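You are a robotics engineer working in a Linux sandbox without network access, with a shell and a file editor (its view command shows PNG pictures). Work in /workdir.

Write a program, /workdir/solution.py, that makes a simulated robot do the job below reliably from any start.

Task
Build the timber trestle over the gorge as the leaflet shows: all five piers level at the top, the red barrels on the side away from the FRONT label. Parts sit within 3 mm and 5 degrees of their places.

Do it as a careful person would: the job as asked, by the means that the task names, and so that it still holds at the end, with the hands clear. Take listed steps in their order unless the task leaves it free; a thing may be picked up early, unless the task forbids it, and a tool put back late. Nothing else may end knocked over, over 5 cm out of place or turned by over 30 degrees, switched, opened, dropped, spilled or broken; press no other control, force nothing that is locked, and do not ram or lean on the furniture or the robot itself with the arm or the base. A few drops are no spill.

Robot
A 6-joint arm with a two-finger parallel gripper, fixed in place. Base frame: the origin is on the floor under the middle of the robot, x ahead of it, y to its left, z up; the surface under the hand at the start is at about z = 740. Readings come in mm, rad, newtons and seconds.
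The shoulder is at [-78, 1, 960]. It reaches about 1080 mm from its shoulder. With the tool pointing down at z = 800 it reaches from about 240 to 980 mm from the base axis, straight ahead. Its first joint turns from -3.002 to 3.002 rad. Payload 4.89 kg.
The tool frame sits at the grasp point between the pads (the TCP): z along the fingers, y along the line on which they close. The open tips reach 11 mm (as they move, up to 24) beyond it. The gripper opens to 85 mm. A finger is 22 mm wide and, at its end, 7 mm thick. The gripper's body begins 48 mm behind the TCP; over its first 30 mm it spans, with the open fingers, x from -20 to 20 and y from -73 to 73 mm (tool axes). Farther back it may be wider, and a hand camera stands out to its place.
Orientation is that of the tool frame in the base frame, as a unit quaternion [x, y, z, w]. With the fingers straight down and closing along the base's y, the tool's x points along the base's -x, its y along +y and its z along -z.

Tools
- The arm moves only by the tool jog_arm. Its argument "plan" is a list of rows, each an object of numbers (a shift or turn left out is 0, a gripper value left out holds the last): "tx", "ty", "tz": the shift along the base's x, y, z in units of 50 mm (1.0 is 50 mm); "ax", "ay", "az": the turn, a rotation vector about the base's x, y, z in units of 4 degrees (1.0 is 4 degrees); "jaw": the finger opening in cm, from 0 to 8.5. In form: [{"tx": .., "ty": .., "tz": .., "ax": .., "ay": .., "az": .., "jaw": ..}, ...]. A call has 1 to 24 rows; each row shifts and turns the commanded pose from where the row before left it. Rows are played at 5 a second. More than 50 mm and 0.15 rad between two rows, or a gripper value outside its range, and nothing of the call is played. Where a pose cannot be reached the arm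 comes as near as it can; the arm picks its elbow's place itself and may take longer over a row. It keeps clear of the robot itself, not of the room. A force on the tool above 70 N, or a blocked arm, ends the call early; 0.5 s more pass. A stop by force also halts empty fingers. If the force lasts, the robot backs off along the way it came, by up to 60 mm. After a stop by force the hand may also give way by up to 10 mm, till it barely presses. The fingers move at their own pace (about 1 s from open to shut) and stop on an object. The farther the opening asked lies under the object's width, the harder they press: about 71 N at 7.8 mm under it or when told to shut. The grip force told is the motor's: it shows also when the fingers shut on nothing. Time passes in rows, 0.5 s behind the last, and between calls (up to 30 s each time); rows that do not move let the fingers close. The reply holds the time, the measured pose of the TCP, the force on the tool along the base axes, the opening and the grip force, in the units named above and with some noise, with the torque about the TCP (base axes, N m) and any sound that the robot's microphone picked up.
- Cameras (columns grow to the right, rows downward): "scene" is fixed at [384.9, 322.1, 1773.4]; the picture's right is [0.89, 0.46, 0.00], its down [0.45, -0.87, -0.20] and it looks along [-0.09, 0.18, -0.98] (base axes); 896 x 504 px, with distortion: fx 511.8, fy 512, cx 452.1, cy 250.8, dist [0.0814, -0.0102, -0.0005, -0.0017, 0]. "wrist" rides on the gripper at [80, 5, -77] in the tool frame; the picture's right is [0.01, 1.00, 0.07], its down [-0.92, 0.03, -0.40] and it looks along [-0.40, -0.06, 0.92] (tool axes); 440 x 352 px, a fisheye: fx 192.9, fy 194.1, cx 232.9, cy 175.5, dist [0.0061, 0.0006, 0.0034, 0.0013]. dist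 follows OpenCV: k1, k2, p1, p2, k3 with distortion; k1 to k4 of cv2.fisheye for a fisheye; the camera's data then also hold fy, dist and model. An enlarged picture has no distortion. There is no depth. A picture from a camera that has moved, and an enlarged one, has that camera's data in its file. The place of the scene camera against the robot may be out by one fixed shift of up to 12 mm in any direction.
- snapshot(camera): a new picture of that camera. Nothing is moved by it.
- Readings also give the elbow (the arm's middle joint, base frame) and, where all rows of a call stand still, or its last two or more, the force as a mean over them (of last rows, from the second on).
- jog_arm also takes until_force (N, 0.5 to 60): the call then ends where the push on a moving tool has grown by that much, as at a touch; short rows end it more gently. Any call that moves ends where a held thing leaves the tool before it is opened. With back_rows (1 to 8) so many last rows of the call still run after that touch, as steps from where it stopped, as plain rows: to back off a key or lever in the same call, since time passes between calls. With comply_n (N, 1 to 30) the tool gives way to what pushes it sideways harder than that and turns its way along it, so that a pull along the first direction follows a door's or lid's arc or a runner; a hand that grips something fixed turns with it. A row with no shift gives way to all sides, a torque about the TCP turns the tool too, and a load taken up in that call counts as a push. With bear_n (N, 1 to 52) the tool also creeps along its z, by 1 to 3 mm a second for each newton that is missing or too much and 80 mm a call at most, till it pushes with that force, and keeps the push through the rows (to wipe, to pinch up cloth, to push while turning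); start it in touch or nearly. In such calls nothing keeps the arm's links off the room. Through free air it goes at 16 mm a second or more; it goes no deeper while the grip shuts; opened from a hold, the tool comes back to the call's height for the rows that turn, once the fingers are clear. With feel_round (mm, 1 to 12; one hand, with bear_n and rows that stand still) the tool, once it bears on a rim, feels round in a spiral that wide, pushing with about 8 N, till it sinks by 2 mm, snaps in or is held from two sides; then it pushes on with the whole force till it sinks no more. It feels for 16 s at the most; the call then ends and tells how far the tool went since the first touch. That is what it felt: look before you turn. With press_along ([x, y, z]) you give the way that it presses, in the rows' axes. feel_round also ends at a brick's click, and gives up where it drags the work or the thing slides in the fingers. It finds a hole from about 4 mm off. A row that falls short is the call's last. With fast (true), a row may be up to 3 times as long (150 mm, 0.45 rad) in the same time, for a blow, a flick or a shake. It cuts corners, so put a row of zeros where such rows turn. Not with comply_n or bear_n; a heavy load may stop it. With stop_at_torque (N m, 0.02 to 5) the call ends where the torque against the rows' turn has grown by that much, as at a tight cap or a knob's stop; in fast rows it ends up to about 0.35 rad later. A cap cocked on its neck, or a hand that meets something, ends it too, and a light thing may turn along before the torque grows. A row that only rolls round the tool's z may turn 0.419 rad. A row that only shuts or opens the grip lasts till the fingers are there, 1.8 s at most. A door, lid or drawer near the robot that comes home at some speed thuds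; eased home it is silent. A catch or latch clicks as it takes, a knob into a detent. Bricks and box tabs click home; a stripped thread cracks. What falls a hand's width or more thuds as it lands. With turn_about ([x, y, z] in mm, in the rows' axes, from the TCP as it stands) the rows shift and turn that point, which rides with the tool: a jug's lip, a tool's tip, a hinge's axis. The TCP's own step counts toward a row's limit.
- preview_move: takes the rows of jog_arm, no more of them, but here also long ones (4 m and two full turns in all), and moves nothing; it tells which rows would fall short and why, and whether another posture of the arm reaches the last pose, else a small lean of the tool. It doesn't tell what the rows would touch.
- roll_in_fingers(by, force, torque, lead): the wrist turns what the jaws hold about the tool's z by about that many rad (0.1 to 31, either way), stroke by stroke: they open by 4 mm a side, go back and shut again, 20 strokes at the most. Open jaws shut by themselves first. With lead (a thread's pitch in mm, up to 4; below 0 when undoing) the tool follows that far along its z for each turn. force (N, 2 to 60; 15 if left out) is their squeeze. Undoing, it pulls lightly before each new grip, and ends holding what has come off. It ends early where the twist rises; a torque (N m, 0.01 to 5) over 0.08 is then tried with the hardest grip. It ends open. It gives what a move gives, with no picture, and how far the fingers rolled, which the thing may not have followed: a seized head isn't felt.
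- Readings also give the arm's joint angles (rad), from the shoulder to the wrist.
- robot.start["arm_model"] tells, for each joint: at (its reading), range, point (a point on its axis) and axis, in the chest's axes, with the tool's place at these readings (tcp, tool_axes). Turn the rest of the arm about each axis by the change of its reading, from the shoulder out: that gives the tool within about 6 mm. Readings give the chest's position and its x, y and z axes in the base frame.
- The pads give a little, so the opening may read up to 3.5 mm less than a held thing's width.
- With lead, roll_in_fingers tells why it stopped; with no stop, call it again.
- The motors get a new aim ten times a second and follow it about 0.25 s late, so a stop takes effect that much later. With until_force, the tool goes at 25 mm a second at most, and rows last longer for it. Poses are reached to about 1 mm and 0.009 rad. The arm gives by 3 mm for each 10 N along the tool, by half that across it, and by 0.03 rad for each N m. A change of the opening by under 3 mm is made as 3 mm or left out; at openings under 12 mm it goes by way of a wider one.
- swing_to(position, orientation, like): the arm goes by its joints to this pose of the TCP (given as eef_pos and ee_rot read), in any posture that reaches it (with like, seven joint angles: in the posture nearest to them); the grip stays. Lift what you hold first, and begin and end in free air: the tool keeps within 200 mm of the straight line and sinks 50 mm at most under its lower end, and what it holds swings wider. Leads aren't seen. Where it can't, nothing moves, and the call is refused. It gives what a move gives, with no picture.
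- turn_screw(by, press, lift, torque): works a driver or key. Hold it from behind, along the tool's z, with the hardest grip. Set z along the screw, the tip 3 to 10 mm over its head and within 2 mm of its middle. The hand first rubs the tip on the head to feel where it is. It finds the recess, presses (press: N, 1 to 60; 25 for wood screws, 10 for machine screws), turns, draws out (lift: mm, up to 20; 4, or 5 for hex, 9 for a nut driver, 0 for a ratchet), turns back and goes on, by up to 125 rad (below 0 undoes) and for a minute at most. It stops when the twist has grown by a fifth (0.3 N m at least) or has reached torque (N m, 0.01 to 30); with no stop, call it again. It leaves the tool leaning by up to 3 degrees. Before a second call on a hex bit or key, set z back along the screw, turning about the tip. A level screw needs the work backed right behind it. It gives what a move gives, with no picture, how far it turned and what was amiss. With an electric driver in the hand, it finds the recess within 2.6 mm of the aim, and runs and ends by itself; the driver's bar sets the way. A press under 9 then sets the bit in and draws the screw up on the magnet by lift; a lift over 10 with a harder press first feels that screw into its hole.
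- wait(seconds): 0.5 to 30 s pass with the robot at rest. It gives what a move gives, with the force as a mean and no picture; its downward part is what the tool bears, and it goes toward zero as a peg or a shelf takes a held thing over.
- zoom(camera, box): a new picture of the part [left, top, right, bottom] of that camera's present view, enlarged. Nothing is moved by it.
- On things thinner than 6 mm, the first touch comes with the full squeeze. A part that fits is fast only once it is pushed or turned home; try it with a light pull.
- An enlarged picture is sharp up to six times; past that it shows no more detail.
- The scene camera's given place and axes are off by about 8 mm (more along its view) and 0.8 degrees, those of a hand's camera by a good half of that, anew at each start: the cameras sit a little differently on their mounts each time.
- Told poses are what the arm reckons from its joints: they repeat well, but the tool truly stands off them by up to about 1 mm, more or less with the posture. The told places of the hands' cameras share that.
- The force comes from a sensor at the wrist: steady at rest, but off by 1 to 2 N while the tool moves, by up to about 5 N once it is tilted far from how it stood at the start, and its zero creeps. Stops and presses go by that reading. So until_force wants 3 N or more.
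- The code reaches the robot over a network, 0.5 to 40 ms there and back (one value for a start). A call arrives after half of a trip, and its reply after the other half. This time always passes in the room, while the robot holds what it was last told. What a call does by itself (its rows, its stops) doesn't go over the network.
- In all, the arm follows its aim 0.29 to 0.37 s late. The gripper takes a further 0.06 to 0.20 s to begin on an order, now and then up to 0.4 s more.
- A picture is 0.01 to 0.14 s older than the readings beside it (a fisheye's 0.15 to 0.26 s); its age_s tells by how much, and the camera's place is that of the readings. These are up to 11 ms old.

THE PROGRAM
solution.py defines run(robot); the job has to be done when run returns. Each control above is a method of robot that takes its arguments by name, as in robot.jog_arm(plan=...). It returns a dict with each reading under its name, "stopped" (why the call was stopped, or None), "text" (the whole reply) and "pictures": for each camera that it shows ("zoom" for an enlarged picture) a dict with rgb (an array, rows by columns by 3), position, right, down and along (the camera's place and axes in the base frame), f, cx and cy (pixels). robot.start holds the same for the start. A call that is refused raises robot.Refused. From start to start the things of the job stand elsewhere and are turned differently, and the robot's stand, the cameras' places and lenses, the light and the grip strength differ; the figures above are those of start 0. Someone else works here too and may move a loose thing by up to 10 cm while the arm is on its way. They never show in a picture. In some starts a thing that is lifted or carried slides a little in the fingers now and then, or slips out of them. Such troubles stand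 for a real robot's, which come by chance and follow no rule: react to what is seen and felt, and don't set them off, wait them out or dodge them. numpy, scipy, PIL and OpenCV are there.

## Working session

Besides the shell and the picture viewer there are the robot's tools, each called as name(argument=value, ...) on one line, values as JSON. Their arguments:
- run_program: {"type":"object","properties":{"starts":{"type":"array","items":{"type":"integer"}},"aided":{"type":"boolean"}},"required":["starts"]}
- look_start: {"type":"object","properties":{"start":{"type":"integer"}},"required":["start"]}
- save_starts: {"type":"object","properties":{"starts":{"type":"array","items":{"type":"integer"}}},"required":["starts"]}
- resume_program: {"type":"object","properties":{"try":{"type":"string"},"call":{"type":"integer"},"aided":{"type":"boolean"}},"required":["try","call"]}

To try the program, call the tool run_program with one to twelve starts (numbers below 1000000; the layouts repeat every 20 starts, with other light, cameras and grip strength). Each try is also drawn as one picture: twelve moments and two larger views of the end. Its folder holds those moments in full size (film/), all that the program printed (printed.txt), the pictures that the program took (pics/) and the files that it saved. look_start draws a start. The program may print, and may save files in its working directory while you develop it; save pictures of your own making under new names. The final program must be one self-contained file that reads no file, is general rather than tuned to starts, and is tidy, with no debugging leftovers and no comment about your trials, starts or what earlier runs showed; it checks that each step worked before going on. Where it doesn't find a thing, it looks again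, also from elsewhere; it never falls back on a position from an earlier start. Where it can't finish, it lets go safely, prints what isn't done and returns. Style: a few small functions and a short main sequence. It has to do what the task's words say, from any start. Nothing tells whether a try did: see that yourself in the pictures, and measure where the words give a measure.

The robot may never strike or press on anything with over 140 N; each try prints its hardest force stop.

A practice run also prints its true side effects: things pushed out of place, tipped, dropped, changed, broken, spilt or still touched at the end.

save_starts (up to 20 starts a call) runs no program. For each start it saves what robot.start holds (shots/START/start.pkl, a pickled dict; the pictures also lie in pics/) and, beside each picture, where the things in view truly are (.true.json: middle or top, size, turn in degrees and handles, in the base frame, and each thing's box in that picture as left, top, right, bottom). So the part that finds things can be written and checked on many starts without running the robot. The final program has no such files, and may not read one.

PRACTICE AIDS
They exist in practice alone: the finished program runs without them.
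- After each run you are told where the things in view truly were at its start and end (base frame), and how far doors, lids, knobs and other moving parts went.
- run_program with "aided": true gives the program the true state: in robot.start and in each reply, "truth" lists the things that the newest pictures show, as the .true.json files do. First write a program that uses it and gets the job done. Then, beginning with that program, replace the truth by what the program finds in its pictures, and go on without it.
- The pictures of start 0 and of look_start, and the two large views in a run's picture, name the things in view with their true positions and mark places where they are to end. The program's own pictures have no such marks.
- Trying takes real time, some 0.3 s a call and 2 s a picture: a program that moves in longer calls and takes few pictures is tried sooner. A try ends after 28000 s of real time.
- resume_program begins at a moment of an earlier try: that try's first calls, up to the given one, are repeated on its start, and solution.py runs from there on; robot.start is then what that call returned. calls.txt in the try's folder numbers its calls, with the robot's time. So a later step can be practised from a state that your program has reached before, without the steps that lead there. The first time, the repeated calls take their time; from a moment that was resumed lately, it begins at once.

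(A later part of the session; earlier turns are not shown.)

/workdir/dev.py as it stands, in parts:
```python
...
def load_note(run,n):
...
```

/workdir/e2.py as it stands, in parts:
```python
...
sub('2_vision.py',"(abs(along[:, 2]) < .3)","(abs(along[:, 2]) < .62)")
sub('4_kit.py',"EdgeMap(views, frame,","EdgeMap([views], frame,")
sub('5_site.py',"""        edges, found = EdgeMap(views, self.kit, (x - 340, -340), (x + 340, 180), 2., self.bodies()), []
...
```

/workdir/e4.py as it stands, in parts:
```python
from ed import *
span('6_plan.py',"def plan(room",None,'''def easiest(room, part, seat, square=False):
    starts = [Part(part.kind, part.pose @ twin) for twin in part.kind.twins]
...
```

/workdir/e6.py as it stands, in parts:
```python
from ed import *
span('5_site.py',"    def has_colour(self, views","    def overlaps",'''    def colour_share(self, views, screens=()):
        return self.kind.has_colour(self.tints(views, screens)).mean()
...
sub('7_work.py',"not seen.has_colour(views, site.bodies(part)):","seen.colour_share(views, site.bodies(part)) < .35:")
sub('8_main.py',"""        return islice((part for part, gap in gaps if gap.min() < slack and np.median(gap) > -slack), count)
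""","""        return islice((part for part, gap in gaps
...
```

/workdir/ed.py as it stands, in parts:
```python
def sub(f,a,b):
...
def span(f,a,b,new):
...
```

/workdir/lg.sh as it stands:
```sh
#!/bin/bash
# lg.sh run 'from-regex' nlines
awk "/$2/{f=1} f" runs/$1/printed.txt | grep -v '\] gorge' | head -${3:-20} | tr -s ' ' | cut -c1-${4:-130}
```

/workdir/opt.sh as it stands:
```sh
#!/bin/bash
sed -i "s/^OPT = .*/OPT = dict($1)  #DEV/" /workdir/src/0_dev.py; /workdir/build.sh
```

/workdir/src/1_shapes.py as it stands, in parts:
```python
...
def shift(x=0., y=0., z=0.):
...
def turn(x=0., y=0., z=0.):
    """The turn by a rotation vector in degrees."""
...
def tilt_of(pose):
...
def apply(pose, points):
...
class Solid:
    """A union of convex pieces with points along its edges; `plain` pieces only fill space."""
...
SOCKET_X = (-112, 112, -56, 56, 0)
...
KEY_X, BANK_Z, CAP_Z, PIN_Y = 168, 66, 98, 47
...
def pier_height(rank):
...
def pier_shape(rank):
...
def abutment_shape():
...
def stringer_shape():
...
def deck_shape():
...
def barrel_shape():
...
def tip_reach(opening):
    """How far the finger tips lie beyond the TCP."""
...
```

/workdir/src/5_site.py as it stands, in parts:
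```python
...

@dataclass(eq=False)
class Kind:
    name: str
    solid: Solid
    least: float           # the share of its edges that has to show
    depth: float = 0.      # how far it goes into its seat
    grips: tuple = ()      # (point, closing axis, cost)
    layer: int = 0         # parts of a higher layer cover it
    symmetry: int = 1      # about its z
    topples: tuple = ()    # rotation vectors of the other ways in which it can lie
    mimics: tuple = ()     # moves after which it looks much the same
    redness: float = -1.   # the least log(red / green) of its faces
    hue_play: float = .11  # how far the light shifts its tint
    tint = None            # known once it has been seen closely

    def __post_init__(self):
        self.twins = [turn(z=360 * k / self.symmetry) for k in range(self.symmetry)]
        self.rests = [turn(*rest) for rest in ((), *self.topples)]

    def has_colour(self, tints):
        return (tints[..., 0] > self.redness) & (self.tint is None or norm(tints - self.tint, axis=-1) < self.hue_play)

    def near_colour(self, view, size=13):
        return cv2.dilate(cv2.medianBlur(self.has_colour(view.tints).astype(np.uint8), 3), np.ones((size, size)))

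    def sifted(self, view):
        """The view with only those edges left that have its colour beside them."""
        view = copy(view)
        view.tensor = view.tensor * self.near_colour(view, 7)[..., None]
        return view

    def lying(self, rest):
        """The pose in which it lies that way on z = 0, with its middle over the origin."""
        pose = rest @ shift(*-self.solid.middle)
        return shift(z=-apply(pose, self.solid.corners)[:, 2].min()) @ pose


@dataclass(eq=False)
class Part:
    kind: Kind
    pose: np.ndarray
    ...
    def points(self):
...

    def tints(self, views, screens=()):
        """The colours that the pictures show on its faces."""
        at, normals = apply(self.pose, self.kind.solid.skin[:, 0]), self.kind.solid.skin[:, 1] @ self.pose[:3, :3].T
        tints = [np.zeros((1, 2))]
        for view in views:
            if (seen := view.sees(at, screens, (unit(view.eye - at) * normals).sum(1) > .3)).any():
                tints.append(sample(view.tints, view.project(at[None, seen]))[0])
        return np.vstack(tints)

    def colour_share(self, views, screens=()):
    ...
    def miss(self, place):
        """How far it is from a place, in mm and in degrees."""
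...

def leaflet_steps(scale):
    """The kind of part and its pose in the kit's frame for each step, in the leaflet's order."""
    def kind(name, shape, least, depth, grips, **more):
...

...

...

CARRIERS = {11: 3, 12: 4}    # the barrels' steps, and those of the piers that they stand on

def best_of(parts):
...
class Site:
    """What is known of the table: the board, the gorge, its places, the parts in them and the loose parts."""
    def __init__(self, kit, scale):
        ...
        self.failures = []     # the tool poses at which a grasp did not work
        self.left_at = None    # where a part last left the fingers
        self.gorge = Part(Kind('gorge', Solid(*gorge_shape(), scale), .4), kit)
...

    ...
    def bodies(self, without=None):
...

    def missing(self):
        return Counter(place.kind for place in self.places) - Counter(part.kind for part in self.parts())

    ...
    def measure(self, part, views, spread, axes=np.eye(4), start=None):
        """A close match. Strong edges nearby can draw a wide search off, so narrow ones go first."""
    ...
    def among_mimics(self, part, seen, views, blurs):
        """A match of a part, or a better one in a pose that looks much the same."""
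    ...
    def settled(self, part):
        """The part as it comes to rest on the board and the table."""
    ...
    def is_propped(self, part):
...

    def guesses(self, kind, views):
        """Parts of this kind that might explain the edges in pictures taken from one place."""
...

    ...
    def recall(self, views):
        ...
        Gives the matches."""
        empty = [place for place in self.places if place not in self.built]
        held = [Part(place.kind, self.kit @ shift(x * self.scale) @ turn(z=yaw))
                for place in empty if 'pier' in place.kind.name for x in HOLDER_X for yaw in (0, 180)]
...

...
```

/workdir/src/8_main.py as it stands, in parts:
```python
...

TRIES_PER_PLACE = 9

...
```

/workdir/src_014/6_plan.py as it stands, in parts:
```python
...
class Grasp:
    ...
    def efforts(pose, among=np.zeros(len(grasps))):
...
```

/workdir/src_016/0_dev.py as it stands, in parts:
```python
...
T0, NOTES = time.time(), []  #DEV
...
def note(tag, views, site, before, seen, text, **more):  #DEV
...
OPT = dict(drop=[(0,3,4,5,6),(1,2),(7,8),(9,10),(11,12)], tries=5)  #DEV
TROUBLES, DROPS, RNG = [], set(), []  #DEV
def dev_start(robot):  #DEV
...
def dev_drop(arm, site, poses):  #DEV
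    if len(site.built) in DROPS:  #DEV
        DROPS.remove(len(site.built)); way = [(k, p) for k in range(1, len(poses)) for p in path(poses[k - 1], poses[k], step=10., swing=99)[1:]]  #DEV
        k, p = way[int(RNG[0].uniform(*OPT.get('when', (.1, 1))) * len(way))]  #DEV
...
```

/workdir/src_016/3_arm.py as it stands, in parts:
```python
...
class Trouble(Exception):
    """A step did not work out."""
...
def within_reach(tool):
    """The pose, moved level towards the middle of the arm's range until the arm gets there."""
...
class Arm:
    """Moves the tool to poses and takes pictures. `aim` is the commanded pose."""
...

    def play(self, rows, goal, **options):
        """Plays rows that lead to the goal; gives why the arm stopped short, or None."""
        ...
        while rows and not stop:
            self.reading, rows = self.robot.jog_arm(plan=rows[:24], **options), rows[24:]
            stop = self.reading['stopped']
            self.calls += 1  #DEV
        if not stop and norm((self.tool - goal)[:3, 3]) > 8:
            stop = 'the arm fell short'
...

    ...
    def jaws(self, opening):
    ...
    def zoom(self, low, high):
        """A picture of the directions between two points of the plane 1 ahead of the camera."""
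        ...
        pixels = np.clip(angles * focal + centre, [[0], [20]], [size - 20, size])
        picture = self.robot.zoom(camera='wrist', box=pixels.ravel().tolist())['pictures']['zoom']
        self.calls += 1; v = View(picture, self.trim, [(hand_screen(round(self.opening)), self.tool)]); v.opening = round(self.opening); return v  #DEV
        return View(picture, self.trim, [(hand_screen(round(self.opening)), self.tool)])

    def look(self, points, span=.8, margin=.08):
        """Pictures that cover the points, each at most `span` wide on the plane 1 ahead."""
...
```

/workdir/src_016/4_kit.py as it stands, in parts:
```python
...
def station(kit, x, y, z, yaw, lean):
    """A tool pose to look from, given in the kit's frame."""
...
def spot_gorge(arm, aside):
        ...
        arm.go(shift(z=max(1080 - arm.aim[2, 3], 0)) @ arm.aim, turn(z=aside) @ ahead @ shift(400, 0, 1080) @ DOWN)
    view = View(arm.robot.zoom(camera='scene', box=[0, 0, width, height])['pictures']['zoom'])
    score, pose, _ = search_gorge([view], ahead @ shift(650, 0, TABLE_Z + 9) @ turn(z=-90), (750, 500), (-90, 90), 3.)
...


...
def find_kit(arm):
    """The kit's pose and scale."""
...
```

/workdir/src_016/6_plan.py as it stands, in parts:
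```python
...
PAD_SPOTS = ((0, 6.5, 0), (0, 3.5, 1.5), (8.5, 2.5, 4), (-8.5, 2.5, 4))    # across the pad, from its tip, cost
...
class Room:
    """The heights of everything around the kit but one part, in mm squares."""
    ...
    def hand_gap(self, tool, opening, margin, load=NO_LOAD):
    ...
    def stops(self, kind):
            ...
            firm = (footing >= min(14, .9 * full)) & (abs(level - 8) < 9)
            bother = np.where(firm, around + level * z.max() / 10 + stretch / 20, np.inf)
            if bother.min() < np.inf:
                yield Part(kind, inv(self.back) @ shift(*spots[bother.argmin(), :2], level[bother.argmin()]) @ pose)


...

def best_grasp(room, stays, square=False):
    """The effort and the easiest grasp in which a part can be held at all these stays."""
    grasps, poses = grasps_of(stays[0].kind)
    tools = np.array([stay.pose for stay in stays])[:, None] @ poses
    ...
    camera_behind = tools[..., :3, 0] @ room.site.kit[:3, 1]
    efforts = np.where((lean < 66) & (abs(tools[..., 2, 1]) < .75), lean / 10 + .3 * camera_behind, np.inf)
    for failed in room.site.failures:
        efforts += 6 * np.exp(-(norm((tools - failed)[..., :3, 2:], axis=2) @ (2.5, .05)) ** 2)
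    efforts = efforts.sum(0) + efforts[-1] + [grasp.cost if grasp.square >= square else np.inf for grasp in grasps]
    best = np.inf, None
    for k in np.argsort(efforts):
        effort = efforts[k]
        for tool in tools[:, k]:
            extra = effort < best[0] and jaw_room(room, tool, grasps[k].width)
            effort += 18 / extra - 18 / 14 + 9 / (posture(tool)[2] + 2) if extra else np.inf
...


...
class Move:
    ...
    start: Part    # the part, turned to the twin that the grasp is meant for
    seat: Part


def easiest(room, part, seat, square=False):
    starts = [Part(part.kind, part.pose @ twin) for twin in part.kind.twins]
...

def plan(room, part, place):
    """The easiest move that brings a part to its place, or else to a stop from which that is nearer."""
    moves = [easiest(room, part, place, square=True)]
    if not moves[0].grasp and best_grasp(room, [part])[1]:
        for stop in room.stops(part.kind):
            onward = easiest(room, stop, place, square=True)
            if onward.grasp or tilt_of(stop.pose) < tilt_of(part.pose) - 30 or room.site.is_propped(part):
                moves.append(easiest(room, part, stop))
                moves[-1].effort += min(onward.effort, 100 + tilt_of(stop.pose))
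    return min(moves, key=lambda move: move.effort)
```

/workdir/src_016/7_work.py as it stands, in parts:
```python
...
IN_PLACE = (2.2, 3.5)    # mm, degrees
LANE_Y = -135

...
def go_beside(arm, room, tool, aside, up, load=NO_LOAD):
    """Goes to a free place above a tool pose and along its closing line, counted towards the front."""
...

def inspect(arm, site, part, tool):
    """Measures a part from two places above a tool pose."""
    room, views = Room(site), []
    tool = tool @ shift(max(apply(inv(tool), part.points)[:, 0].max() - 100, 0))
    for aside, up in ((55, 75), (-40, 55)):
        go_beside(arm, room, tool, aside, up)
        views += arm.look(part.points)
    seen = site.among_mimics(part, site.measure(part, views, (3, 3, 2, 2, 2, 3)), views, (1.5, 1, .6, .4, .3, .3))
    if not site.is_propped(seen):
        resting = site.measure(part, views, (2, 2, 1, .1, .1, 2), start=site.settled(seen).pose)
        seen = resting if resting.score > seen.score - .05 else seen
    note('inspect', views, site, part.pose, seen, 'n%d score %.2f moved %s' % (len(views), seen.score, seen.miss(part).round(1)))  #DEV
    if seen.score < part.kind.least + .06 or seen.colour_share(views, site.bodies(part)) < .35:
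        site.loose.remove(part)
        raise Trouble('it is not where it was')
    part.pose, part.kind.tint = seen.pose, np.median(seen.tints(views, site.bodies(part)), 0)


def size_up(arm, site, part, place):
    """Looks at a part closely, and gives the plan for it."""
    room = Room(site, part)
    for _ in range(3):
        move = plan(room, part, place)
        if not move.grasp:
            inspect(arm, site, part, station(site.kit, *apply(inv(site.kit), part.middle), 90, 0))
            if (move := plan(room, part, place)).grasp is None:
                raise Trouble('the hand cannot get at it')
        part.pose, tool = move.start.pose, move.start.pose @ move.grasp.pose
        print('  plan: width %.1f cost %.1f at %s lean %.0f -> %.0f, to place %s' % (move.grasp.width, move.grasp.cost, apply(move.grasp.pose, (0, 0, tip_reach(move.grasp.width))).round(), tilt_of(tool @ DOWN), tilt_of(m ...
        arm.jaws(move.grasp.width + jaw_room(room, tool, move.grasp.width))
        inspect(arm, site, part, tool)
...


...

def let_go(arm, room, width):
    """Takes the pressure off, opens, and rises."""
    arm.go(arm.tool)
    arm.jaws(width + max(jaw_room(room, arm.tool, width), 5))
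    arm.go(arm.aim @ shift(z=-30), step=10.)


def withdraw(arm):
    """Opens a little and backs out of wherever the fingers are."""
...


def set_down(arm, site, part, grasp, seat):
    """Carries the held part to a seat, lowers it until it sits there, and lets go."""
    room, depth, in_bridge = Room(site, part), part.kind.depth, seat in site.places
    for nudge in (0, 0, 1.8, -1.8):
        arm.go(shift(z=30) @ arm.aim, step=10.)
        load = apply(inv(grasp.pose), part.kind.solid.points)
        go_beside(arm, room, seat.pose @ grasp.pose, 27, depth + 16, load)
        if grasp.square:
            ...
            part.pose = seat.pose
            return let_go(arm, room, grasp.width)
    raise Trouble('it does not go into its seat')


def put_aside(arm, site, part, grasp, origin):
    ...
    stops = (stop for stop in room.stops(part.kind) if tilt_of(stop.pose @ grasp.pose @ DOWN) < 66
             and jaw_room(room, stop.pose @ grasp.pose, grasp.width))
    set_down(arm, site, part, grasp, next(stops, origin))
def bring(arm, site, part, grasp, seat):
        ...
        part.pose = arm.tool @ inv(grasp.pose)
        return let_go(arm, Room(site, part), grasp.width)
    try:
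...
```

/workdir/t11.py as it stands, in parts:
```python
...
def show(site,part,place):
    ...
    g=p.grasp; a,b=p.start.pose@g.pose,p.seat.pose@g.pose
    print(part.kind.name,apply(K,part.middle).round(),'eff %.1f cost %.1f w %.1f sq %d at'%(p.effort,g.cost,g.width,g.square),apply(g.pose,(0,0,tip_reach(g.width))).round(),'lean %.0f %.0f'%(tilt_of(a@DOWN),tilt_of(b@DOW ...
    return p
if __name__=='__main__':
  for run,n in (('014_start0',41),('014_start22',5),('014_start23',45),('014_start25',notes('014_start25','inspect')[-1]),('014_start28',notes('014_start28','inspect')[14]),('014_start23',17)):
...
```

View /workdir/v/a.png

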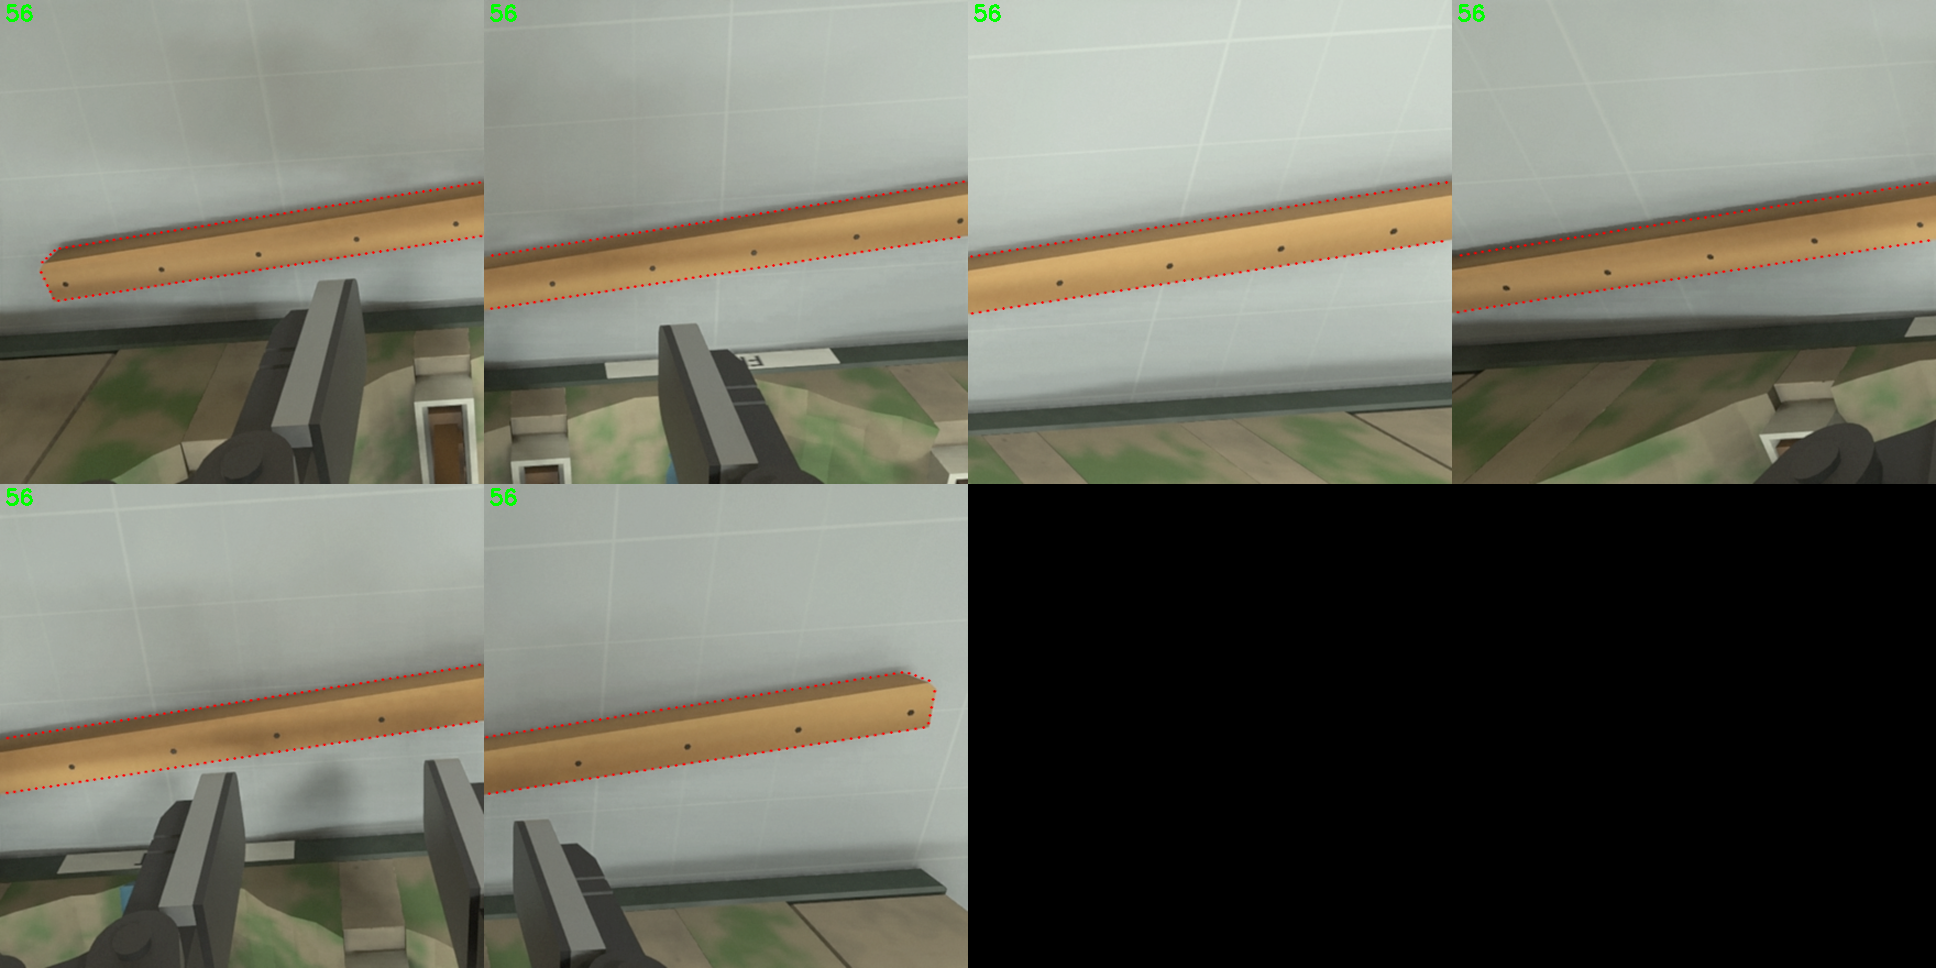

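```bash
cd /workdir && diff -r src_016 src | grep '^[<>]' | cut -c1-150 | grep '^>' ; grep -n OPT solution.py | head -2; ls runs | tail -2
```

```text
> from copy import copy
>     return [prism((-173, 173), [(side * y, z) for side in (-1, 1) for y, z in ((5, 12), (5, 1), (4.55, .45), (4, 0))])], []
>     variance = inv(slopes.T @ slopes + np.diag(spread ** -2))
>     leverage, unseen = (slopes @ variance * slopes).sum(1), np.trace(variance[:3, :3]) / spread[:3].max() ** 2
>     return pose, leverage @ odds.max(1) / (leverage.sum() + unseen)
>             layers = [cv2.warpAffine(ground[direction], warp, np.add(self.size, 240)) for warp, (_, ground) in zip(warps, self.stations)]
>             self.layers[z, direction] = np.int16(300 * np.mean(layers, 0) + .5)
>         best, best_yaw = np.zeros((height, width), np.int16), np.zeros((height, width), np.float32)
>         return [(best[y, x] / 300 / len(at), self.frame @ shift(x * self.cell, y * self.cell) @ turn(z=best_yaw[y, x]) @ rest)
>     def near_colour(self, view, size=13):
>         return cv2.dilate(cv2.medianBlur(self.has_colour(view.tints).astype(np.uint8), 3), np.ones((size, size)))
> 
>     def sifted(self, view):
>         """The view with only those edges left that have its colour beside them."""
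>         view = copy(view)
>         view.tensor = view.tensor * self.near_colour(view, 7)[..., None]
>         return view
> def best_of(parts):
>     return max(parts, key=lambda part: part.score)
> 
> 
> def by_score(parts):
>     return sorted(parts, key=lambda part: -part.score)
> 
> 
>     for part in by_score(parts):
>         if not part.kind.mimics:
>             return seen
>         sifted, spread = [part.kind.sifted(view) for view in views], (2, 2, 1, 1, 1, 1)
>         same, *others = (self.match(part, sifted, spread, blurs, start=seen.pose @ mimic) for mimic in (shift(), *part.kind.mimics))
>         if others: print('  mimics %.2f' % same.score, *('%.2f' % other.score for other in others)) if part in self.loose else 0  #DEV
>         other = best_of(others)
>         return self.match(part, views, spread, blurs, start=other.pose) if other.score > same.score + .01 else seen
>         for part in by_score(found)[:4]:
>         free = self.among_mimics(part, best_of(slid), views, (2, 1.2, .7, .5))
>         for part in by_score(parts):
>         gaps = ((part, room.gaps(part.points, 1)) for part in by_score(parts))
>     rests = [shift(z=level) @ rest for rest, level in product(tumbles(kind), range(0, 115, 16))]
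>     found = [Part(kind, pose, score) for rest in rests if apply(rest, kind.solid.corners)[:, 2].max() < 170
>              for score, pose in edges.search(kind.solid, rest, (0, 360), 3)]
8:OPT = dict(drop=[(0,3,4,5,6),(1,2),(7,8),(9,10),(11,12)], tries=5)  #DEV
11:    RNG.append(np.random.default_rng(int(robot.start['pictures']['wrist']['rgb'].sum()) // 20000 + OPT.get('seed', 0)))  #DEV
016_start28
016_start3
```

```bash
cd /workdir && export OMP_NUM_THREADS=1 OPENBLAS_NUM_THREADS=1 && python3 - <<'EOF'
from ed import *
span('5_site.py','@dataclass(eq=False)\nclass Kind:','    def has_colour','''@dataclass(eq=False)
class Grip:
    point: tuple
    axis: np.ndarray         # along which the fingers close
    cost: float
    reach: float = np.inf    # they take only what lies this near the point along the axis


@dataclass(eq=False)
class Kind:
    name: str
    solid: Solid
    least: float           # the share of its edges that has to show
    depth: float = 0.      # how far it goes into its seat
    grips: tuple = ()
    layer: int = 0         # parts of a higher layer cover it
    symmetry: int = 1      # about its z
    topples: tuple = ()    # rotation vectors of the other ways in which it can lie
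    flips: tuple = ()      # rotation vectors after which it looks much the same
    mimics: tuple = ()     # shifts after which it looks much the same
    teeter: float = 0.     # let go when rolled by so many degrees, it still falls back
    redness: float = -1.   # the least log(red / green) of its faces
    hue_play: float = .11  # how far the light shifts its tint
    tint = None            # known once it has been seen closely

    def __post_init__(self):
        self.twins = [turn(z=360 * k / self.symmetry) for k in range(self.symmetry)]
        self.rests = [turn(*rest) for rest in ((), *self.topples)]

''')
sub('5_site.py','''    def tints(self, views, screens=()):''','''    def turned(self, *vector):
        """The part turned about its middle and its own axes, with its lowest point as high as before."""
        middle = shift(*self.kind.solid.middle)
        part = Part(self.kind, self.pose @ middle @ turn(*vector) @ inv(middle))
        return Part(self.kind, shift(z=self.points[:, 2].min() - part.points[:, 2].min()) @ part.pose)

    def tints(self, views, screens=()):''')
span('5_site.py','def leaflet_steps','CARRIERS =','''def scaled_kind(scale, name, shape, least, depth, grips, **more):
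    grips = [replace(grip, point=scale * np.array(grip.point), reach=scale * grip.reach) for grip in grips]
    return Kind(name, Solid(*shape, scale), least, scale * depth, grips, **more)


def pier_kind(scale, rank):
    name, top, plain = ('shortest', 'short', 'medium', 'tall', 'tallest')[rank], pier_height(rank), rank not in (2, 3)
    grips = [Grip((0, 0, top - 3.5), X, 0), *[Grip((0, y, z), X, 4) for y in (-30, 0, 30) for z in (top - 3.5, 5)],
             Grip((0, 0, top - 3.5), Y, 5), *[Grip((0, 0, z), Y, 8) for z in range(top - 15, 15, -8)],
             *[Grip((0, y, top / 2), Z, 9) for y in (-23, 0, 23)],
             *[Grip((x, y, z), Y, 12, 19) for x in (-1.5, 1.5) for y in (-26, 26) for z in range(25, top - 20, 5)]]
    return scaled_kind(scale, f'{name} pier', pier_shape(rank), .27, 9, grips,
                       symmetry=1 + plain, topples=[(0, 90), (0, -90)][plain:])


def abutment_kind(scale):
    grips = [Grip((0, 0, 17), Y, 0), *[Grip((0, y, 17), X, 1 + abs(y) / 8) for y in (-16, 0, 16)],
             *[Grip((-6, y, 24), Z, 8) for y in (-16, 16)]]
    return scaled_kind(scale, 'abutment', abutment_shape(), .38, 6.3, grips,
                       topples=[(0, 90), (0, -90), (90,), (-90,)], hue_play=.2)


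def stringer_kind(scale):
    grips = [Grip((x, y, z), apply(turn(roll + slant), Y), abs(abs(x) - 84) / 20)
             for x in range(-140, 141, 56) for slant in (0, -15, 15, -24, 24)
             for roll, y, z in ((0, 0, 9.5), (90, -2.5, 6), (180, 0, 2.5), (270, 2.5, 6))]
    rolls = [(90,), (180,), (270,)]
    return scaled_kind(scale, 'stringer', stringer_shape(), .5, 16.5, grips, layer=1, symmetry=2, topples=rolls, flips=rolls,
                       mimics=[shift(x) for x in (-10, -5, 5, 10)], teeter=22, hue_play=.18)


def deck_kind(scale):
    grips = [grip for x in range(-60, 61, 20) for grip in
             (Grip((x, 0, 9.5), Y, abs(x) / 20), *[Grip((x, y, 13.4), Y, 8 + abs(x) / 10, 8) for y in (-22, 22)])]
    return scaled_kind(scale, 'deck', deck_shape(), .45, 7, grips, layer=2, symmetry=2,
                       mimics=[shift(scale * k * 84 / 9) for k in (-1, -.5, .5, 1)], hue_play=.15)


def barrel_kind(scale):
    grips = [Grip((0, 0, z), apply(turn(z=yaw), X), z - 10.5) for yaw in range(0, 180, 30) for z in (10.5, 13)]
    return scaled_kind(scale, 'barrel', barrel_shape(), .5, 6.7, grips, layer=2, symmetry=12,
                       topples=[(90,)], flips=[(180,)], redness=.45, hue_play=.7)


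def leaflet_steps(scale):
    """The kind of part and its pose in the kit's frame for each step, in the leaflet's order."""
    def place(x, y, z, yaw=0):
        return shift(x * scale, y * scale, z * scale) @ turn(z=yaw)

    def pier(rank):
        return pier_kind(scale, rank), place(SOCKET_X[rank], 0, CAP_Z - pier_height(rank))

    abutment, stringer, deck, barrel = abutment_kind(scale), stringer_kind(scale), deck_kind(scale), barrel_kind(scale)
    return [pier(4), (abutment, place(-KEY_X, 0, BANK_Z)), (abutment, place(KEY_X, 0, BANK_Z, 180)),
            pier(2), pier(3), pier(0), pier(1),
            *[(stringer, place(0, y, CAP_Z)) for y in (16, -16)],
            *[(deck, place(x, 0, CAP_Z + 7)) for x in (-87.2, 87.2)],
            *[(barrel, place(SOCKET_X[rank], PIN_Y, CAP_Z + 3)) for rank in (2, 3)]]


''')
span('6_plan.py','@dataclass(eq=False)\nclass Grasp','def best_grasp','''@dataclass(eq=False)
class Grasp:
    pose: np.ndarray    # of the tool, in the part's frame
    width: float
    play: float         # by how much the rest of the part lets the jaws open
    cost: float
    square: bool        # the pads lie flat on the part as a whole


def grasp_at(kind, grip, tips, cost):
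    """The grasp with the finger tips at about this pose, or None if the part does not fit into the hand."""
    x, y, z = apply(inv(tips), kind.solid.points).T
    between = y[(abs(x) < 11) & (z < 0) & (abs(y) < grip.reach)]
    if not len(between) or (width := np.ptp(between)) > 78:
        return None
    middle = between.min() + width / 2
    outside = abs(y - middle) - width / 2
    play = (outside - np.where(z < -6, 15, 7))[(abs(x) < 12.5) & (z < 0) & (abs(y) > grip.reach)].min(initial=84.9 - width)
    if play < 6 or ((abs(x) < 23) & ((z < -65) | (z < -34) & (outside > 1))).any():
        return None
    end_unseen = ((x - 80) / (z + 101)).max() > .35
    square = grip.reach == np.inf and round(abs(grip.axis[2]), 3) in (0, 1)
    return Grasp(tips @ shift(0, middle, -tip_reach(width)), width, play, grip.cost + cost + 2 * end_unseen, square)


@lru_cache(None)
def grasps_of(kind):
    """The ways to hold a kind of part, and as arrays their poses, their costs and which are square."""
    grasps = []
    for grip, side, angle in product(kind.grips, (1, -1), range(0, 360, 10)):
        ahead, pose = apply(turn(*angle * grip.axis), -Z if grip.axis[2] == 0 else X), shift(*grip.point)
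        pose[:3, :3] = np.transpose([np.cross(side * grip.axis, ahead), side * grip.axis, ahead])
        grasps += filter(None, (grasp_at(kind, grip, pose @ shift(across, 0, depth), cost) for across, depth, cost in PAD_SPOTS))
    return grasps, *map(np.array, zip(*((grasp.pose, grasp.cost, grasp.square) for grasp in grasps)))


def jaw_room(room, tool, grasp):
    """By how much the jaws can be open beyond a grasp's width at this pose; 0 if the hand cannot go there."""
    before, width = tool @ shift(z=-30), grasp.width
    if room.hand_gap(tool, width, 1) > .5 and all(map(reachable, (tool, before, shift(z=30) @ tool))):
        for extra, margin, gap in ((14, 5, 1.5), (10, 2, 1), (6, 1, 0)):
            if extra <= grasp.play and all(room.hand_gap(pose, width + extra, margin) > gap for pose in (tool, before)):
                return extra
    return 0


''')
sub('6_plan.py','grasps, poses = grasps_of','grasps, poses, costs, squares = grasps_of')
sub('6_plan.py','[grasp.cost if grasp.square >= square else np.inf for grasp in grasps]','np.where(squares >= square, costs, np.inf)')
sub('6_plan.py','''        effort = efforts[k]
''','''        if (effort := efforts[k]) >= best[0]:
            break
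''')
sub('6_plan.py','jaw_room(room, tool, grasps[k].width)','jaw_room(room, tool, grasps[k])')
sub('6_plan.py','''            bother = np.where(firm, around + level * z.max() / 10 + stretch / 20, np.inf)
''','''            overhang = (self.widened(3)[cells] < level - 6).mean(0) - .27 * (kind.teeter > 0)    # room for a finger under it
            bother = np.where(firm, around + level * z.max() / 10 + stretch / 20 + 200 * abs(overhang), np.inf)
''')
span('6_plan.py','def plan(',None,'''def plan(room, part, place):
    """The easiest move that brings a part to its place, or else to a stop from which that is nearer."""
    best, teeter = easiest(room, part, place, square=True), part.kind.teeter
    if not best.grasp and best_grasp(room, [part])[1]:
        stops = [(min(easiest(room, stop, place, square=True).effort, 100 + tilt_of(stop.pose)), stop)
                 for stop in room.stops(part.kind) if (stop.miss(part) > 20).any()]
        for (onward, stop), roll in product(sorted(stops, key=lambda pair: pair[0]), {0, teeter, -teeter}):
            if onward < best.effort:
                move = easiest(room, part, stop.turned(roll))
                best = min(best, replace(move, effort=move.effort + onward + abs(roll)), key=lambda move: move.effort)
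    return best
''')
s=open('src/7_work.py').read()
s=s.replace('jaw_room(room, tool, move.grasp.width)','jaw_room(room, tool, move.grasp)').replace('''def let_go(arm, room, width):''','def let_go(arm, room, grasp):').replace('arm.jaws(width + max(jaw_room(room, arm.tool, width), 5))','arm.jaws(grasp.width + max(jaw_room(room, arm.tool, grasp), 5))')
s=s.replace('let_go(arm, room, grasp.width)','let_go(arm, room, grasp)').replace('let_go(arm, Room(site, part), grasp.width)','let_go(arm, Room(site, part), grasp)').replace('stop.pose @ grasp.pose, grasp.width)','stop.pose @ grasp.pose, grasp)')
open('src/7_work.py','w').write(s)
s=open('t11.py').read().replace('jaw_room(room,a,g.width),jaw_room(room,b,g.width)','jaw_room(room,a,g),jaw_room(room,b,g)')
s=s[:s.index("if __name__")]+'''def case(run,n,flip=None):
    V,site,part,D=load_note(run,n); part.pose=D['seen']
    if flip: part.pose=part.turned(*flip).pose
    place=[p for p in site.places if p not in site.built][0]; print(run,n)
    for _ in range(4):
        p=show(site,part,place)
        if not p or p.seat is place: break
        part.pose=site.settled(site.settled(p.seat)).pose if part.kind.teeter else p.seat.pose
if __name__=='__main__':
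  for c in (('014_start22',5),('016_start28',5),('016_start25',70),('016_start3',54,(180,)),('016_start3',54,(90,)),('014_start0',41)): case(*c)
'''
open('t11.py','w').write(s)
EOF
python3 t11.py
```

```text
Traceback (most recent call last):
  File "/workdir/t11.py", line 17, in <module>
    for c in (('014_start22',5),('016_start28',5),('016_start25',70),('016_start3',54,(180,)),('016_start3',54,(90,)),('014_start0',41)): case(*c)
                                                                                                                                          ~~~~^^^^
  File "/workdir/t11.py", line 9, in case
    V,site,part,D=load_note(run,n); part.pose=D['seen']
                                    ^^^^^^^^^
AttributeError: 'NoneType' object has no attribute 'pose' and no __dict__ for setting new attributes
```

```bash
cd /workdir && export OMP_NUM_THREADS=1 OPENBLAS_NUM_THREADS=1 && sed -i "s/for c in (('014_start22',5),/for c in (/" t11.py && grep -c 'class Grip' src/5_site.py && timeout 560 python3 t11.py
```

```text
1
016_start28 5
tallest pier [-23. -96.  16.] eff 33.8 cost 16.0 w 32.8 sq 0 at [-4. 24. 20.] lean 30 60 6 6 (array([-365., -159.,   44.]), 0) 0.07 5.2s
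tallest pier [-365. -159.   44.] eff -0.8 cost 0.0 w 7.7 sq 1 at [-0.  0. 75.] lean 0 0 14 14 place 0.03 0.0s
016_start25 70
deck [ 82. -86.   6.] eff 8.9 cost 9.5 w 12.1 sq 0 at [  0. -21.   9.] lean 0 0 14 14 (array([358., -67.,   6.]), 0) 0.02 2.7s
deck [358. -67.   6.] eff -0.1 cost 0.0 w 54.8 sq 1 at [0. 0. 3.] lean 0 0 14 14 place 0.03 0.0s
016_start3 54
stringer [ -6. -97.   5.] eff 191.5 cost 1.5 w 11.8 sq 1 at [83.  1.  6.] lean 0 0 10 14 (array([-279., -132.,    5.]), 90) 0.03 17.1s
stringer [-279. -132.    5.] eff 40.0 cost 4.3 w 14.0 sq 0 at [138.   1.   5.] lean 24 44 14 6 (array([-271., -132.,    7.]), 22) 0.03 6.3s
stringer [-271. -132.    6.] eff 1.6 cost 0.0 w 9.8 sq 1 at [-83.   0.   3.] lean 0 0 14 6 place 0.03 0.1s
016_start3 54
stringer [ -6. -97.   6.] eff 2.4 cost 0.0 w 9.8 sq 1 at [-83.   0.   3.] lean 0 0 10 6 place 0.03 0.1s
014_start0 41
stringer [  6. -85.   5.] eff 7.7 cost 1.5 w 10.7 sq 0 at [80.  1.  6.] lean 15 15 6 14 (array([ 353., -173.,    6.]), 0) 0.03 22.5s
stringer [ 353. -173.    6.] eff 0.0 cost 0.0 w 9.5 sq 1 at [-80.   0.   3.] lean 0 0 14 14 place 0.03 0.1s
```

```bash
cd /workdir && export OMP_NUM_THREADS=1 OPENBLAS_NUM_THREADS=1 && python3 - <<'EOF'
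from ed import *
sub('6_plan.py','''np.where((lean < 66) & (abs(tools[..., 2, 1]) < .75), lean / 10 + .3 * camera_behind, np.inf)''','''np.where((lean < 66) & (abs(tools[..., 2, 1]) < .75), lean / (4 + 6 * squares) + .3 * camera_behind, np.inf)''')
sub('6_plan.py','''    seat: Part

''','''    seat: Part
    roll: float = 0.    # by how much the part is still rolled in that seat

''')
sub('6_plan.py','replace(move, effort=move.effort + onward + abs(roll))','replace(move, effort=move.effort + onward + abs(roll), roll=roll)')
sub('3_arm.py','''    def play(self, rows''','''    def call(self, control, **arguments):
        self.calls += 1  #DEV
        try:
            return getattr(self.robot, control)(**arguments)
        except self.robot.Refused as refusal:
            raise Trouble(f'the robot refused: {refusal}') from refusal

    def play(self, rows''')
sub('3_arm.py','''self.robot.jog_arm(plan=rows[:24], **options), rows[24:]
            stop = self.reading['stopped']
            self.calls += 1  #DEV
''','''self.call('jog_arm', plan=rows[:24], **options), rows[24:]
            stop = self.reading['stopped']
''')
sub('3_arm.py',"self.robot.zoom(camera='wrist'","self.call('zoom', camera='wrist'")
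sub('3_arm.py',"self.calls += 1; v = View","v = View")
sub('4_kit.py',"arm.robot.zoom(camera='scene'","arm.call('zoom', camera='scene'")
sub('5_site.py','''        self.left_at = None ''','''        self.tries = Counter()
        self.left_at = None ''')
sub('5_site.py','''    def missing(self):''','''    def empty(self):
        return [place for place in self.places if place not in self.built]

    def missing(self):''')
sub('5_site.py','''        empty = [place for place in self.places if place not in self.built]
        held''','''        empty = self.empty()
        held''')
sub('5_site.py','''    def guesses(self''','''    def at_rest(self, part, seen, views):
        """A close match of a part, laid flat on the board or the table if it fits about as well so."""
        if self.is_propped(seen):
            return seen
        resting = self.measure(part, views, (2, 2, 1, .1, .1, 2), start=self.settled(seen).pose)
        return resting if resting.score > seen.score - .05 else seen

    def guesses(self''')
span('7_work.py','def inspect','def size_up','''def inspect(arm, site, part, tool):
    """Measures a part from two places above a tool pose."""
    room, views = Room(site), []
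    tool = tool @ shift(max(apply(inv(tool), part.points)[:, 0].max() - 100, 0))
    for aside, up in ((55, 75), (-40, 55)):
        go_beside(arm, room, tool, aside, up)
        views += arm.look(part.points)
    seen = site.among_mimics(part, site.measure(part, views, ROUGHLY), views, (1.5, 1, .6, .4, .3, .3))
    seen = site.at_rest(part, seen, views)
    note('inspect', views, site, part.pose, seen, 'n%d score %.2f moved %s' % (len(views), seen.score, seen.miss(part).round(1)))  #DEV
    if seen.score < part.kind.least + .06 or seen.colour_share(views, site.bodies(part)) < .35:
        site.loose.remove(part)
        raise Trouble('it is not where it was')
    part.pose, part.kind.tint = seen.pose, np.median(seen.tints(views, site.bodies(part)), 0)


def tell_sides(arm, site, part):
    """Looks at a part from all around to tell which way up it lies."""
    room, views, middle = Room(site), [], apply(inv(site.kit), part.middle)
    for x, y, lean in ((-100, 80, 0), (0, -20, 0), (100, 80, 0), (20, 130, -25)):
        go_beside(arm, room, station(site.kit, *middle + (x, y, 0), 90, lean), 0, 50)
        views += arm.look(part.points[norm(part.points - part.middle, axis=1) < 80], span=.6)
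    ways = [site.at_rest(part, site.measure(part, views, ROUGHLY, start=part.turned(*flip).pose), views)
            for flip in ((), *part.kind.flips)]
    note('sides', views, site, part.pose, best_of(ways), ' '.join('t%.0f %.2f' % (tilt_of(way.pose), way.score) for way in ways))  #DEV
    part.pose = max(ways, key=lambda way: way.score + .015 * way.pose[2, 2]).pose


''')
sub('7_work.py','LANE_Y = -135','ROUGHLY = (3, 3, 2, 2, 2, 3)    # the spread for a part that was seen from afar\nLANE_Y = -135')
sub('7_work.py','''    room = Room(site, part)
    for _ in range(3):''','''    room = Room(site, part)
    if part.kind.flips and (site.tries[place] > 1 or tilt_of(part.pose) > 30) and (part.miss(place) > IN_PLACE).any():
        tell_sides(arm, site, part)
    for _ in range(3):''')
sub('7_work.py','''    for nudge in (0, 0, 1.8, -1.8):''','''    for nudge, aside in ((0, 27), (0, 38), (1.8, 32), (-1.8, 27)):''')
sub('7_work.py','seat.pose @ grasp.pose, 27, depth','seat.pose @ grasp.pose, aside, depth')
span('7_work.py','def withdraw','def set_down','''def withdraw(arm, site):
    """Lowers what is still held until it rests on something, opens a little and backs out."""
    if arm.reading['finger_force'] > 10 and arm.opening > 4:
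        arm.move(shift(z=site.kit[2, 3] + 12 - arm.aim[2, 3]) @ arm.aim, step=5., until_force=6)
    arm.jaws(arm.opening + 8)
    arm.move(within_reach(arm.aim @ shift(z=-30)), step=10.)


''')
span('8_main.py','TRIES_PER_PLACE = 9',None,'''TRIES_PER_PLACE = 12


def attempt(step, arm, site, *more):
    """Whether a step worked out. If not, the hand gets clear."""
    try:
        step(arm, site, *more)
        return True
    except Trouble as trouble:
        print(f'Trouble: {trouble}')
        TROUBLES.append('%s: %s @%d' % (more[0].kind.name if more else 'stock', str(trouble)[:45], arm.calls))  #DEV
        withdraw(arm, site)
        return False


def build(arm, site):
    """Fills the places in the leaflet's order. Takes stock first, after any trouble and at the end."""
    all_known = False
    while all_known or any(attempt(take_stock, arm, site) for _ in range(3)):
        empty = site.empty()
        empty = [place for place in empty if site.places.index(place) in OPT.get('only', range(13))]  #DEV
        if not empty:
            return
        site.tries[empty[0]] += 1
        if site.tries[empty[0]] > OPT.get('tries', 99): raise Trouble('gave up')  #DEV
        if site.tries[empty[0]] > TRIES_PER_PLACE:
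            raise Trouble(f'the {empty[0].kind.name} could not be placed')
        print(f'Next: the {empty[0].kind.name}')
        print('  call', arm.calls, 't %.0f' % (time.time() - T0)); STEP[:] = [site.places.index(empty[0])]  #DEV
        all_known = attempt(fill, arm, site, empty[0]) and bool(site.empty())
    raise Trouble('the table could not be looked over')


def run(robot):
    arm, site = Arm(robot), None
    dev_start(robot)  #DEV
    try:
        site = Site(*find_kit(arm))
        build(arm, site)
        print('The trestle is built.')
    except Trouble as trouble:
        undone = [place.kind.name for place in site.empty()] if site else ['all parts']
        print(f'Stopped, as {trouble}. Not placed: {", ".join(undone) or "nothing"}.')
    arm.move(within_reach(shift(z=150) @ arm.aim))
    print(' ' * 2500, 'BUILT', len(site.built), TROUBLES, 't %.0f' % (time.time() - T0))  #DEV
''')
sub('0_dev.py','TROUBLES, DROPS, RNG = [], set(), []','TROUBLES, DROPS, RNG, STEP = [], set(), [], []')
sub('0_dev.py','if len(site.built) in DROPS','if STEP[0] in DROPS')
sub('0_dev.py','DROPS.remove(len(site.built))','DROPS.remove(STEP[0])')
EOF
./opt.sh "only=[3,4,11,12], drop=[(11,),(12,)], tries=5"
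```

```text
1507 solution.py
```

run_program(starts=[1,2])

```text
start 1: the program ran to its end; ended at 358 s after 319 calls; force stops 0; side effects: none; picture: runs/017_start1/film.png
truly, at the start (base frame, mm): shortest timber pier middle [650.0, 634.0, 763.0], turned 170.0 degrees; medium timber pier middle [60.0, 748.0, 778.0], turned -10.0 degrees; tallest timber pier middle [117.0, 731.0, 787.0], turned 170.0 degrees; tall timber pier middle [593.0, 651.0, 784.0], turned -10.0 degrees; short timber pier middle [0.0, 752.0, 769.0], turned 170.0 degrees; stone abutment middle [-53.0, 845.0, 745.0], turned 162.0 degrees; long stringer middle [136.0, 494.0, 739.0], turned 167.0 degrees; track deck middle [33.0, 644.0, 748.0], turned 155.0 degrees; red water barrel middle [17.0, 571.0, 751.0], turned 105.0 degrees; stone abutment middle [613.0, 428.0, 765.0], turned -109.0 degrees; long stringer middle [325.0, 553.0, 747.0], turned -11.0 degrees; track deck middle [623.0, 541.0, 748.0], turned 18.0 degrees; red water barrel middle [604.0, 483.0, 751.0], turned 147.0 degrees
truly, at the end (base frame, mm): shortest timber pier middle [650.0, 634.0, 763.0], turned 170.0 degrees; medium timber pier middle [301.0, 705.0, 811.0], turned -10.0 degrees; tallest timber pier middle [117.0, 731.0, 787.0], turned 170.0 degrees; tall timber pier middle [410.0, 684.0, 806.0], turned -10.0 degrees; short timber pier middle [0.0, 752.0, 769.0], turned 170.0 degrees; stone abutment middle [-53.0, 845.0, 745.0], turned 162.0 degrees; long stringer middle [136.0, 494.0, 739.0], turned 167.0 degrees; track deck middle [33.0, 644.0, 748.0], turned 155.0 degrees; red water barrel middle [308.0, 744.0, 850.0], turned 105.0 degrees; stone abutment middle [613.0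, 428.0, 765.0], turned -109.0 degrees; long stringer middle [325.0, 553.0, 747.0], turned -11.0 degrees; track deck middle [623.0, 541.0, 748.0], turned 18.0 degrees; red water barrel middle [417.0, 723.0, 850.0], turned -125.0 degrees; trestle leaflet middle [469.0, 919.0, 865.0], turned -4.0 degrees; plaster gorge middle [354.0, 688.0, 777.0], turned -10.0 degrees; trestle kit board middle [344.0, 630.0, 741.0], turned -10.0 degrees
                                                                                                                                                                                                                                                                                                                                                                                                                                                                                                                                                                                                                                                                                                                                                                                                                                                                                                                                                                                                                                                                                                                                                                                                                                                                                                                                                                                                                                                                                                                                                                                                                                                                                                                                                                                                                                                                                                                                                                                                                                        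                                                                                                                                                                                                                                                                                                                                                                                                                                                                                 BUILT 4 ['barrel: practice drop @129', 'barrel: practice drop @230'] t 337

start 2: the program ran to its end; ended at 601 s after 541 calls; force stops 0; side effects: none; picture: runs/017_start2/film.png
truly, at the start (base frame, mm): shortest timber pier middle [683.0, 524.0, 768.0], turned 166.0 degrees; medium timber pier middle [118.0, 671.0, 783.0], turned -14.0 degrees; tallest timber pier middle [172.0, 651.0, 791.0], turned 166.0 degrees; tall timber pier middle [629.0, 544.0, 788.0], turned -14.0 degrees; short timber pier middle [61.0, 679.0, 774.0], turned 166.0 degrees; stone abutment middle [63.0, 470.0, 770.0], turned -169.0 degrees; long stringer middle [258.0, 425.0, 753.0], turned 174.0 degrees; track deck middle [98.0, 558.0, 754.0], turned 149.0 degrees; red water barrel middle [51.0, 515.0, 756.0], turned -97.0 degrees; stone abutment middle [607.0, 312.0, 767.0], turned 19.0 degrees; long stringer middle [354.0, 459.0, 753.0], turned 164.0 degrees; track deck middle [661.0, 423.0, 754.0], turned 156.0 degrees; red water barrel middle [712.0, 496.0, 756.0], turned 92.0 degrees
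truly, at the end (base frame, mm): shortest timber pier middle [683.0, 524.0, 768.0], turned 166.0 degrees; medium timber pier middle [349.0, 614.0, 815.0], turned -14.0 degrees; tallest timber pier middle [172.0, 651.0, 791.0], turned 166.0 degrees; tall timber pier middle [454.0, 588.0, 809.0], turned -14.0 degrees; short timber pier middle [61.0, 679.0, 774.0], turned 166.0 degrees; stone abutment middle [63.0, 470.0, 770.0], turned -169.0 degrees; long stringer middle [258.0, 425.0, 753.0], turned 174.0 degrees; track deck middle [98.0, 558.0, 754.0], turned 149.0 degrees; red water barrel middle [358.0, 652.0, 853.0], turned -122.0 degrees; stone abutment middle [607.0, 312.0, 767.0], turned 19.0 degrees; long stringer middle [354.0, 459.0, 753.0], turned 164.0 degrees; track deck middle [661.0, 423.0, 754.0], turned 156.0 degrees; red water barrel middle [508.0, 372.0, 754.0], turned 31.0 degrees
                                                                                                                                                                                                                                                                                                                                                                                                                                                                                                                                                                                                                                                                                                                                                                                                                                                                                                                                                                                                                                                                                                                                                                                                                                                                                                                                                                                                                                                                                                                                           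                                                                                                                                                                                                                                                                                                                                                                                                                                                                                                                                                                                                                                                                                                                                                                                                                                                 BUILT 3 ['barrel: practice drop @129', 'barrel: practice drop @240', 'barrel: the fingers did not shut on it @315', 'barrel: it is not where it was @415', 'barrel: it is not where it was @483'] t 597
```

```bash
cd /workdir && ./lg.sh 017_start1 'practice' 60 | egrep 'sides|missing|plan|inspect|Trouble'; echo; ./lg.sh 017_start2 'practice' 90 | egrep 'sides|missing|plan|inspect|Trouble|width|close'
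```

```text
Trouble: practice drop
missing [] [('barrel', [-29.0, -136.0, 21.0], 1, 0.67)]
 [15] sides t1 0.79 t179 0.79
 plan: width 14.1 cost 0.0 at [0. 0. 4.] lean 1 -> 0, to place [0. 0.]
 [16] inspect n2 score 0.71 moved [0.7 0.6]
 [19] inspect n2 score 0.78 moved [0.7 0.3]
 plan: width 14.1 cost 0.0 at [0. 0. 4.] lean 0 -> 0, to place [0. 0.]
 [20] inspect n2 score 0.74 moved [0.3 0. ]
Trouble: practice drop
missing [] [('barrel', [194.0, -151.0, 9.0], 1, 0.78)]
 [23] sides t0 0.68 t180 0.67
 plan: width 14.1 cost 0.0 at [0. 0. 4.] lean 0 -> 0, to place [0. 0.]
 [24] inspect n2 score 0.79 moved [0.5 0. ]
 [27] inspect n2 score 0.76 moved [1.1 0.4]

Trouble: practice drop
 [14] close [ 160. -135. 40.]
missing [] [('barrel', [139.0, -87.0, 7.0], 91, 0.61)]
 [15] sides t0 0.77 t180 0.77
 plan: width 13.7 cost 0.0 at [ 0. -1. 4.] lean 10 -> 10, to place [0. 0.]
 [16] inspect n2 score 0.77 moved [0.3 0. ]
 width 13.7 of 13.7, force 55
 [19] inspect n2 score 0.67 moved [0.5 1.2]
 [20] sides t90 0.77 t90 0.77
 plan: width 13.7 cost 4.0 at [ 0. -2. 2.] lean 9 -> 9, to place [275. 90.]
 [21] inspect n2 score 0.85 moved [1. 2.1]
 width 13.7 of 13.7, force 54
Trouble: practice drop
 [23] close [135. -97. 37.]
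missing [] [('barrel', [136.0, -96.0, 7.0], 90, 0.7)]
 [24] sides t92 0.81 t88 0.81
 plan: width 13.7 cost 1.5 at [ 0. -4. 10.] lean 2 -> 9, to place [274. 90.]
 [25] inspect n2 score 0.81 moved [0.6 0.2]
 width 8.0 of 13.7, force 1
Trouble: the fingers did not shut on it
 [27] close [135. -97. 37.]
missing [] [('barrel', [37.0, -93.0, 7.0], 87, 0.65)]
 [28] sides t90 0.66 t90 0.66
 plan: width 13.7 cost 1.5 at [ 0. -4. 10.] lean 9 -> 9, to place [275. 90.]
 [29] inspect n2 score 0.80 moved [0.6 1.6]
 width 13.7 of 13.7, force 54
 [31] inspect n2 score 0.82 moved [0.6 1.8]
 [32] sides t88 0.73 t92 0.73
 plan: width 13.7 cost 4.0 at [ 0. -6. 4.] lean 58 -> 30, to place [0. 0.]
 [33] inspect n2 score 0.00 moved [0.5 2.4]
Trouble: it is not where it was
 [35] close [ 153. -194. 38.]
missing [] [('barrel', [158.0, -190.0, 7.0], 94, 0.67)]
 [36] sides t93 0.76 t87 0.76
 plan: width 13.7 cost 4.0 at [ 0. -6. 4.] lean 58 -> 30, to place [0. 0.]
 [37] inspect n2 score 0.00 moved [0.4 2.8]
Trouble: it is not where it was
 [39] close [ 153. -194. 38.]
missing [] [('barrel', [158.0, -190.0, 7.0], 90, 0.64)]
```

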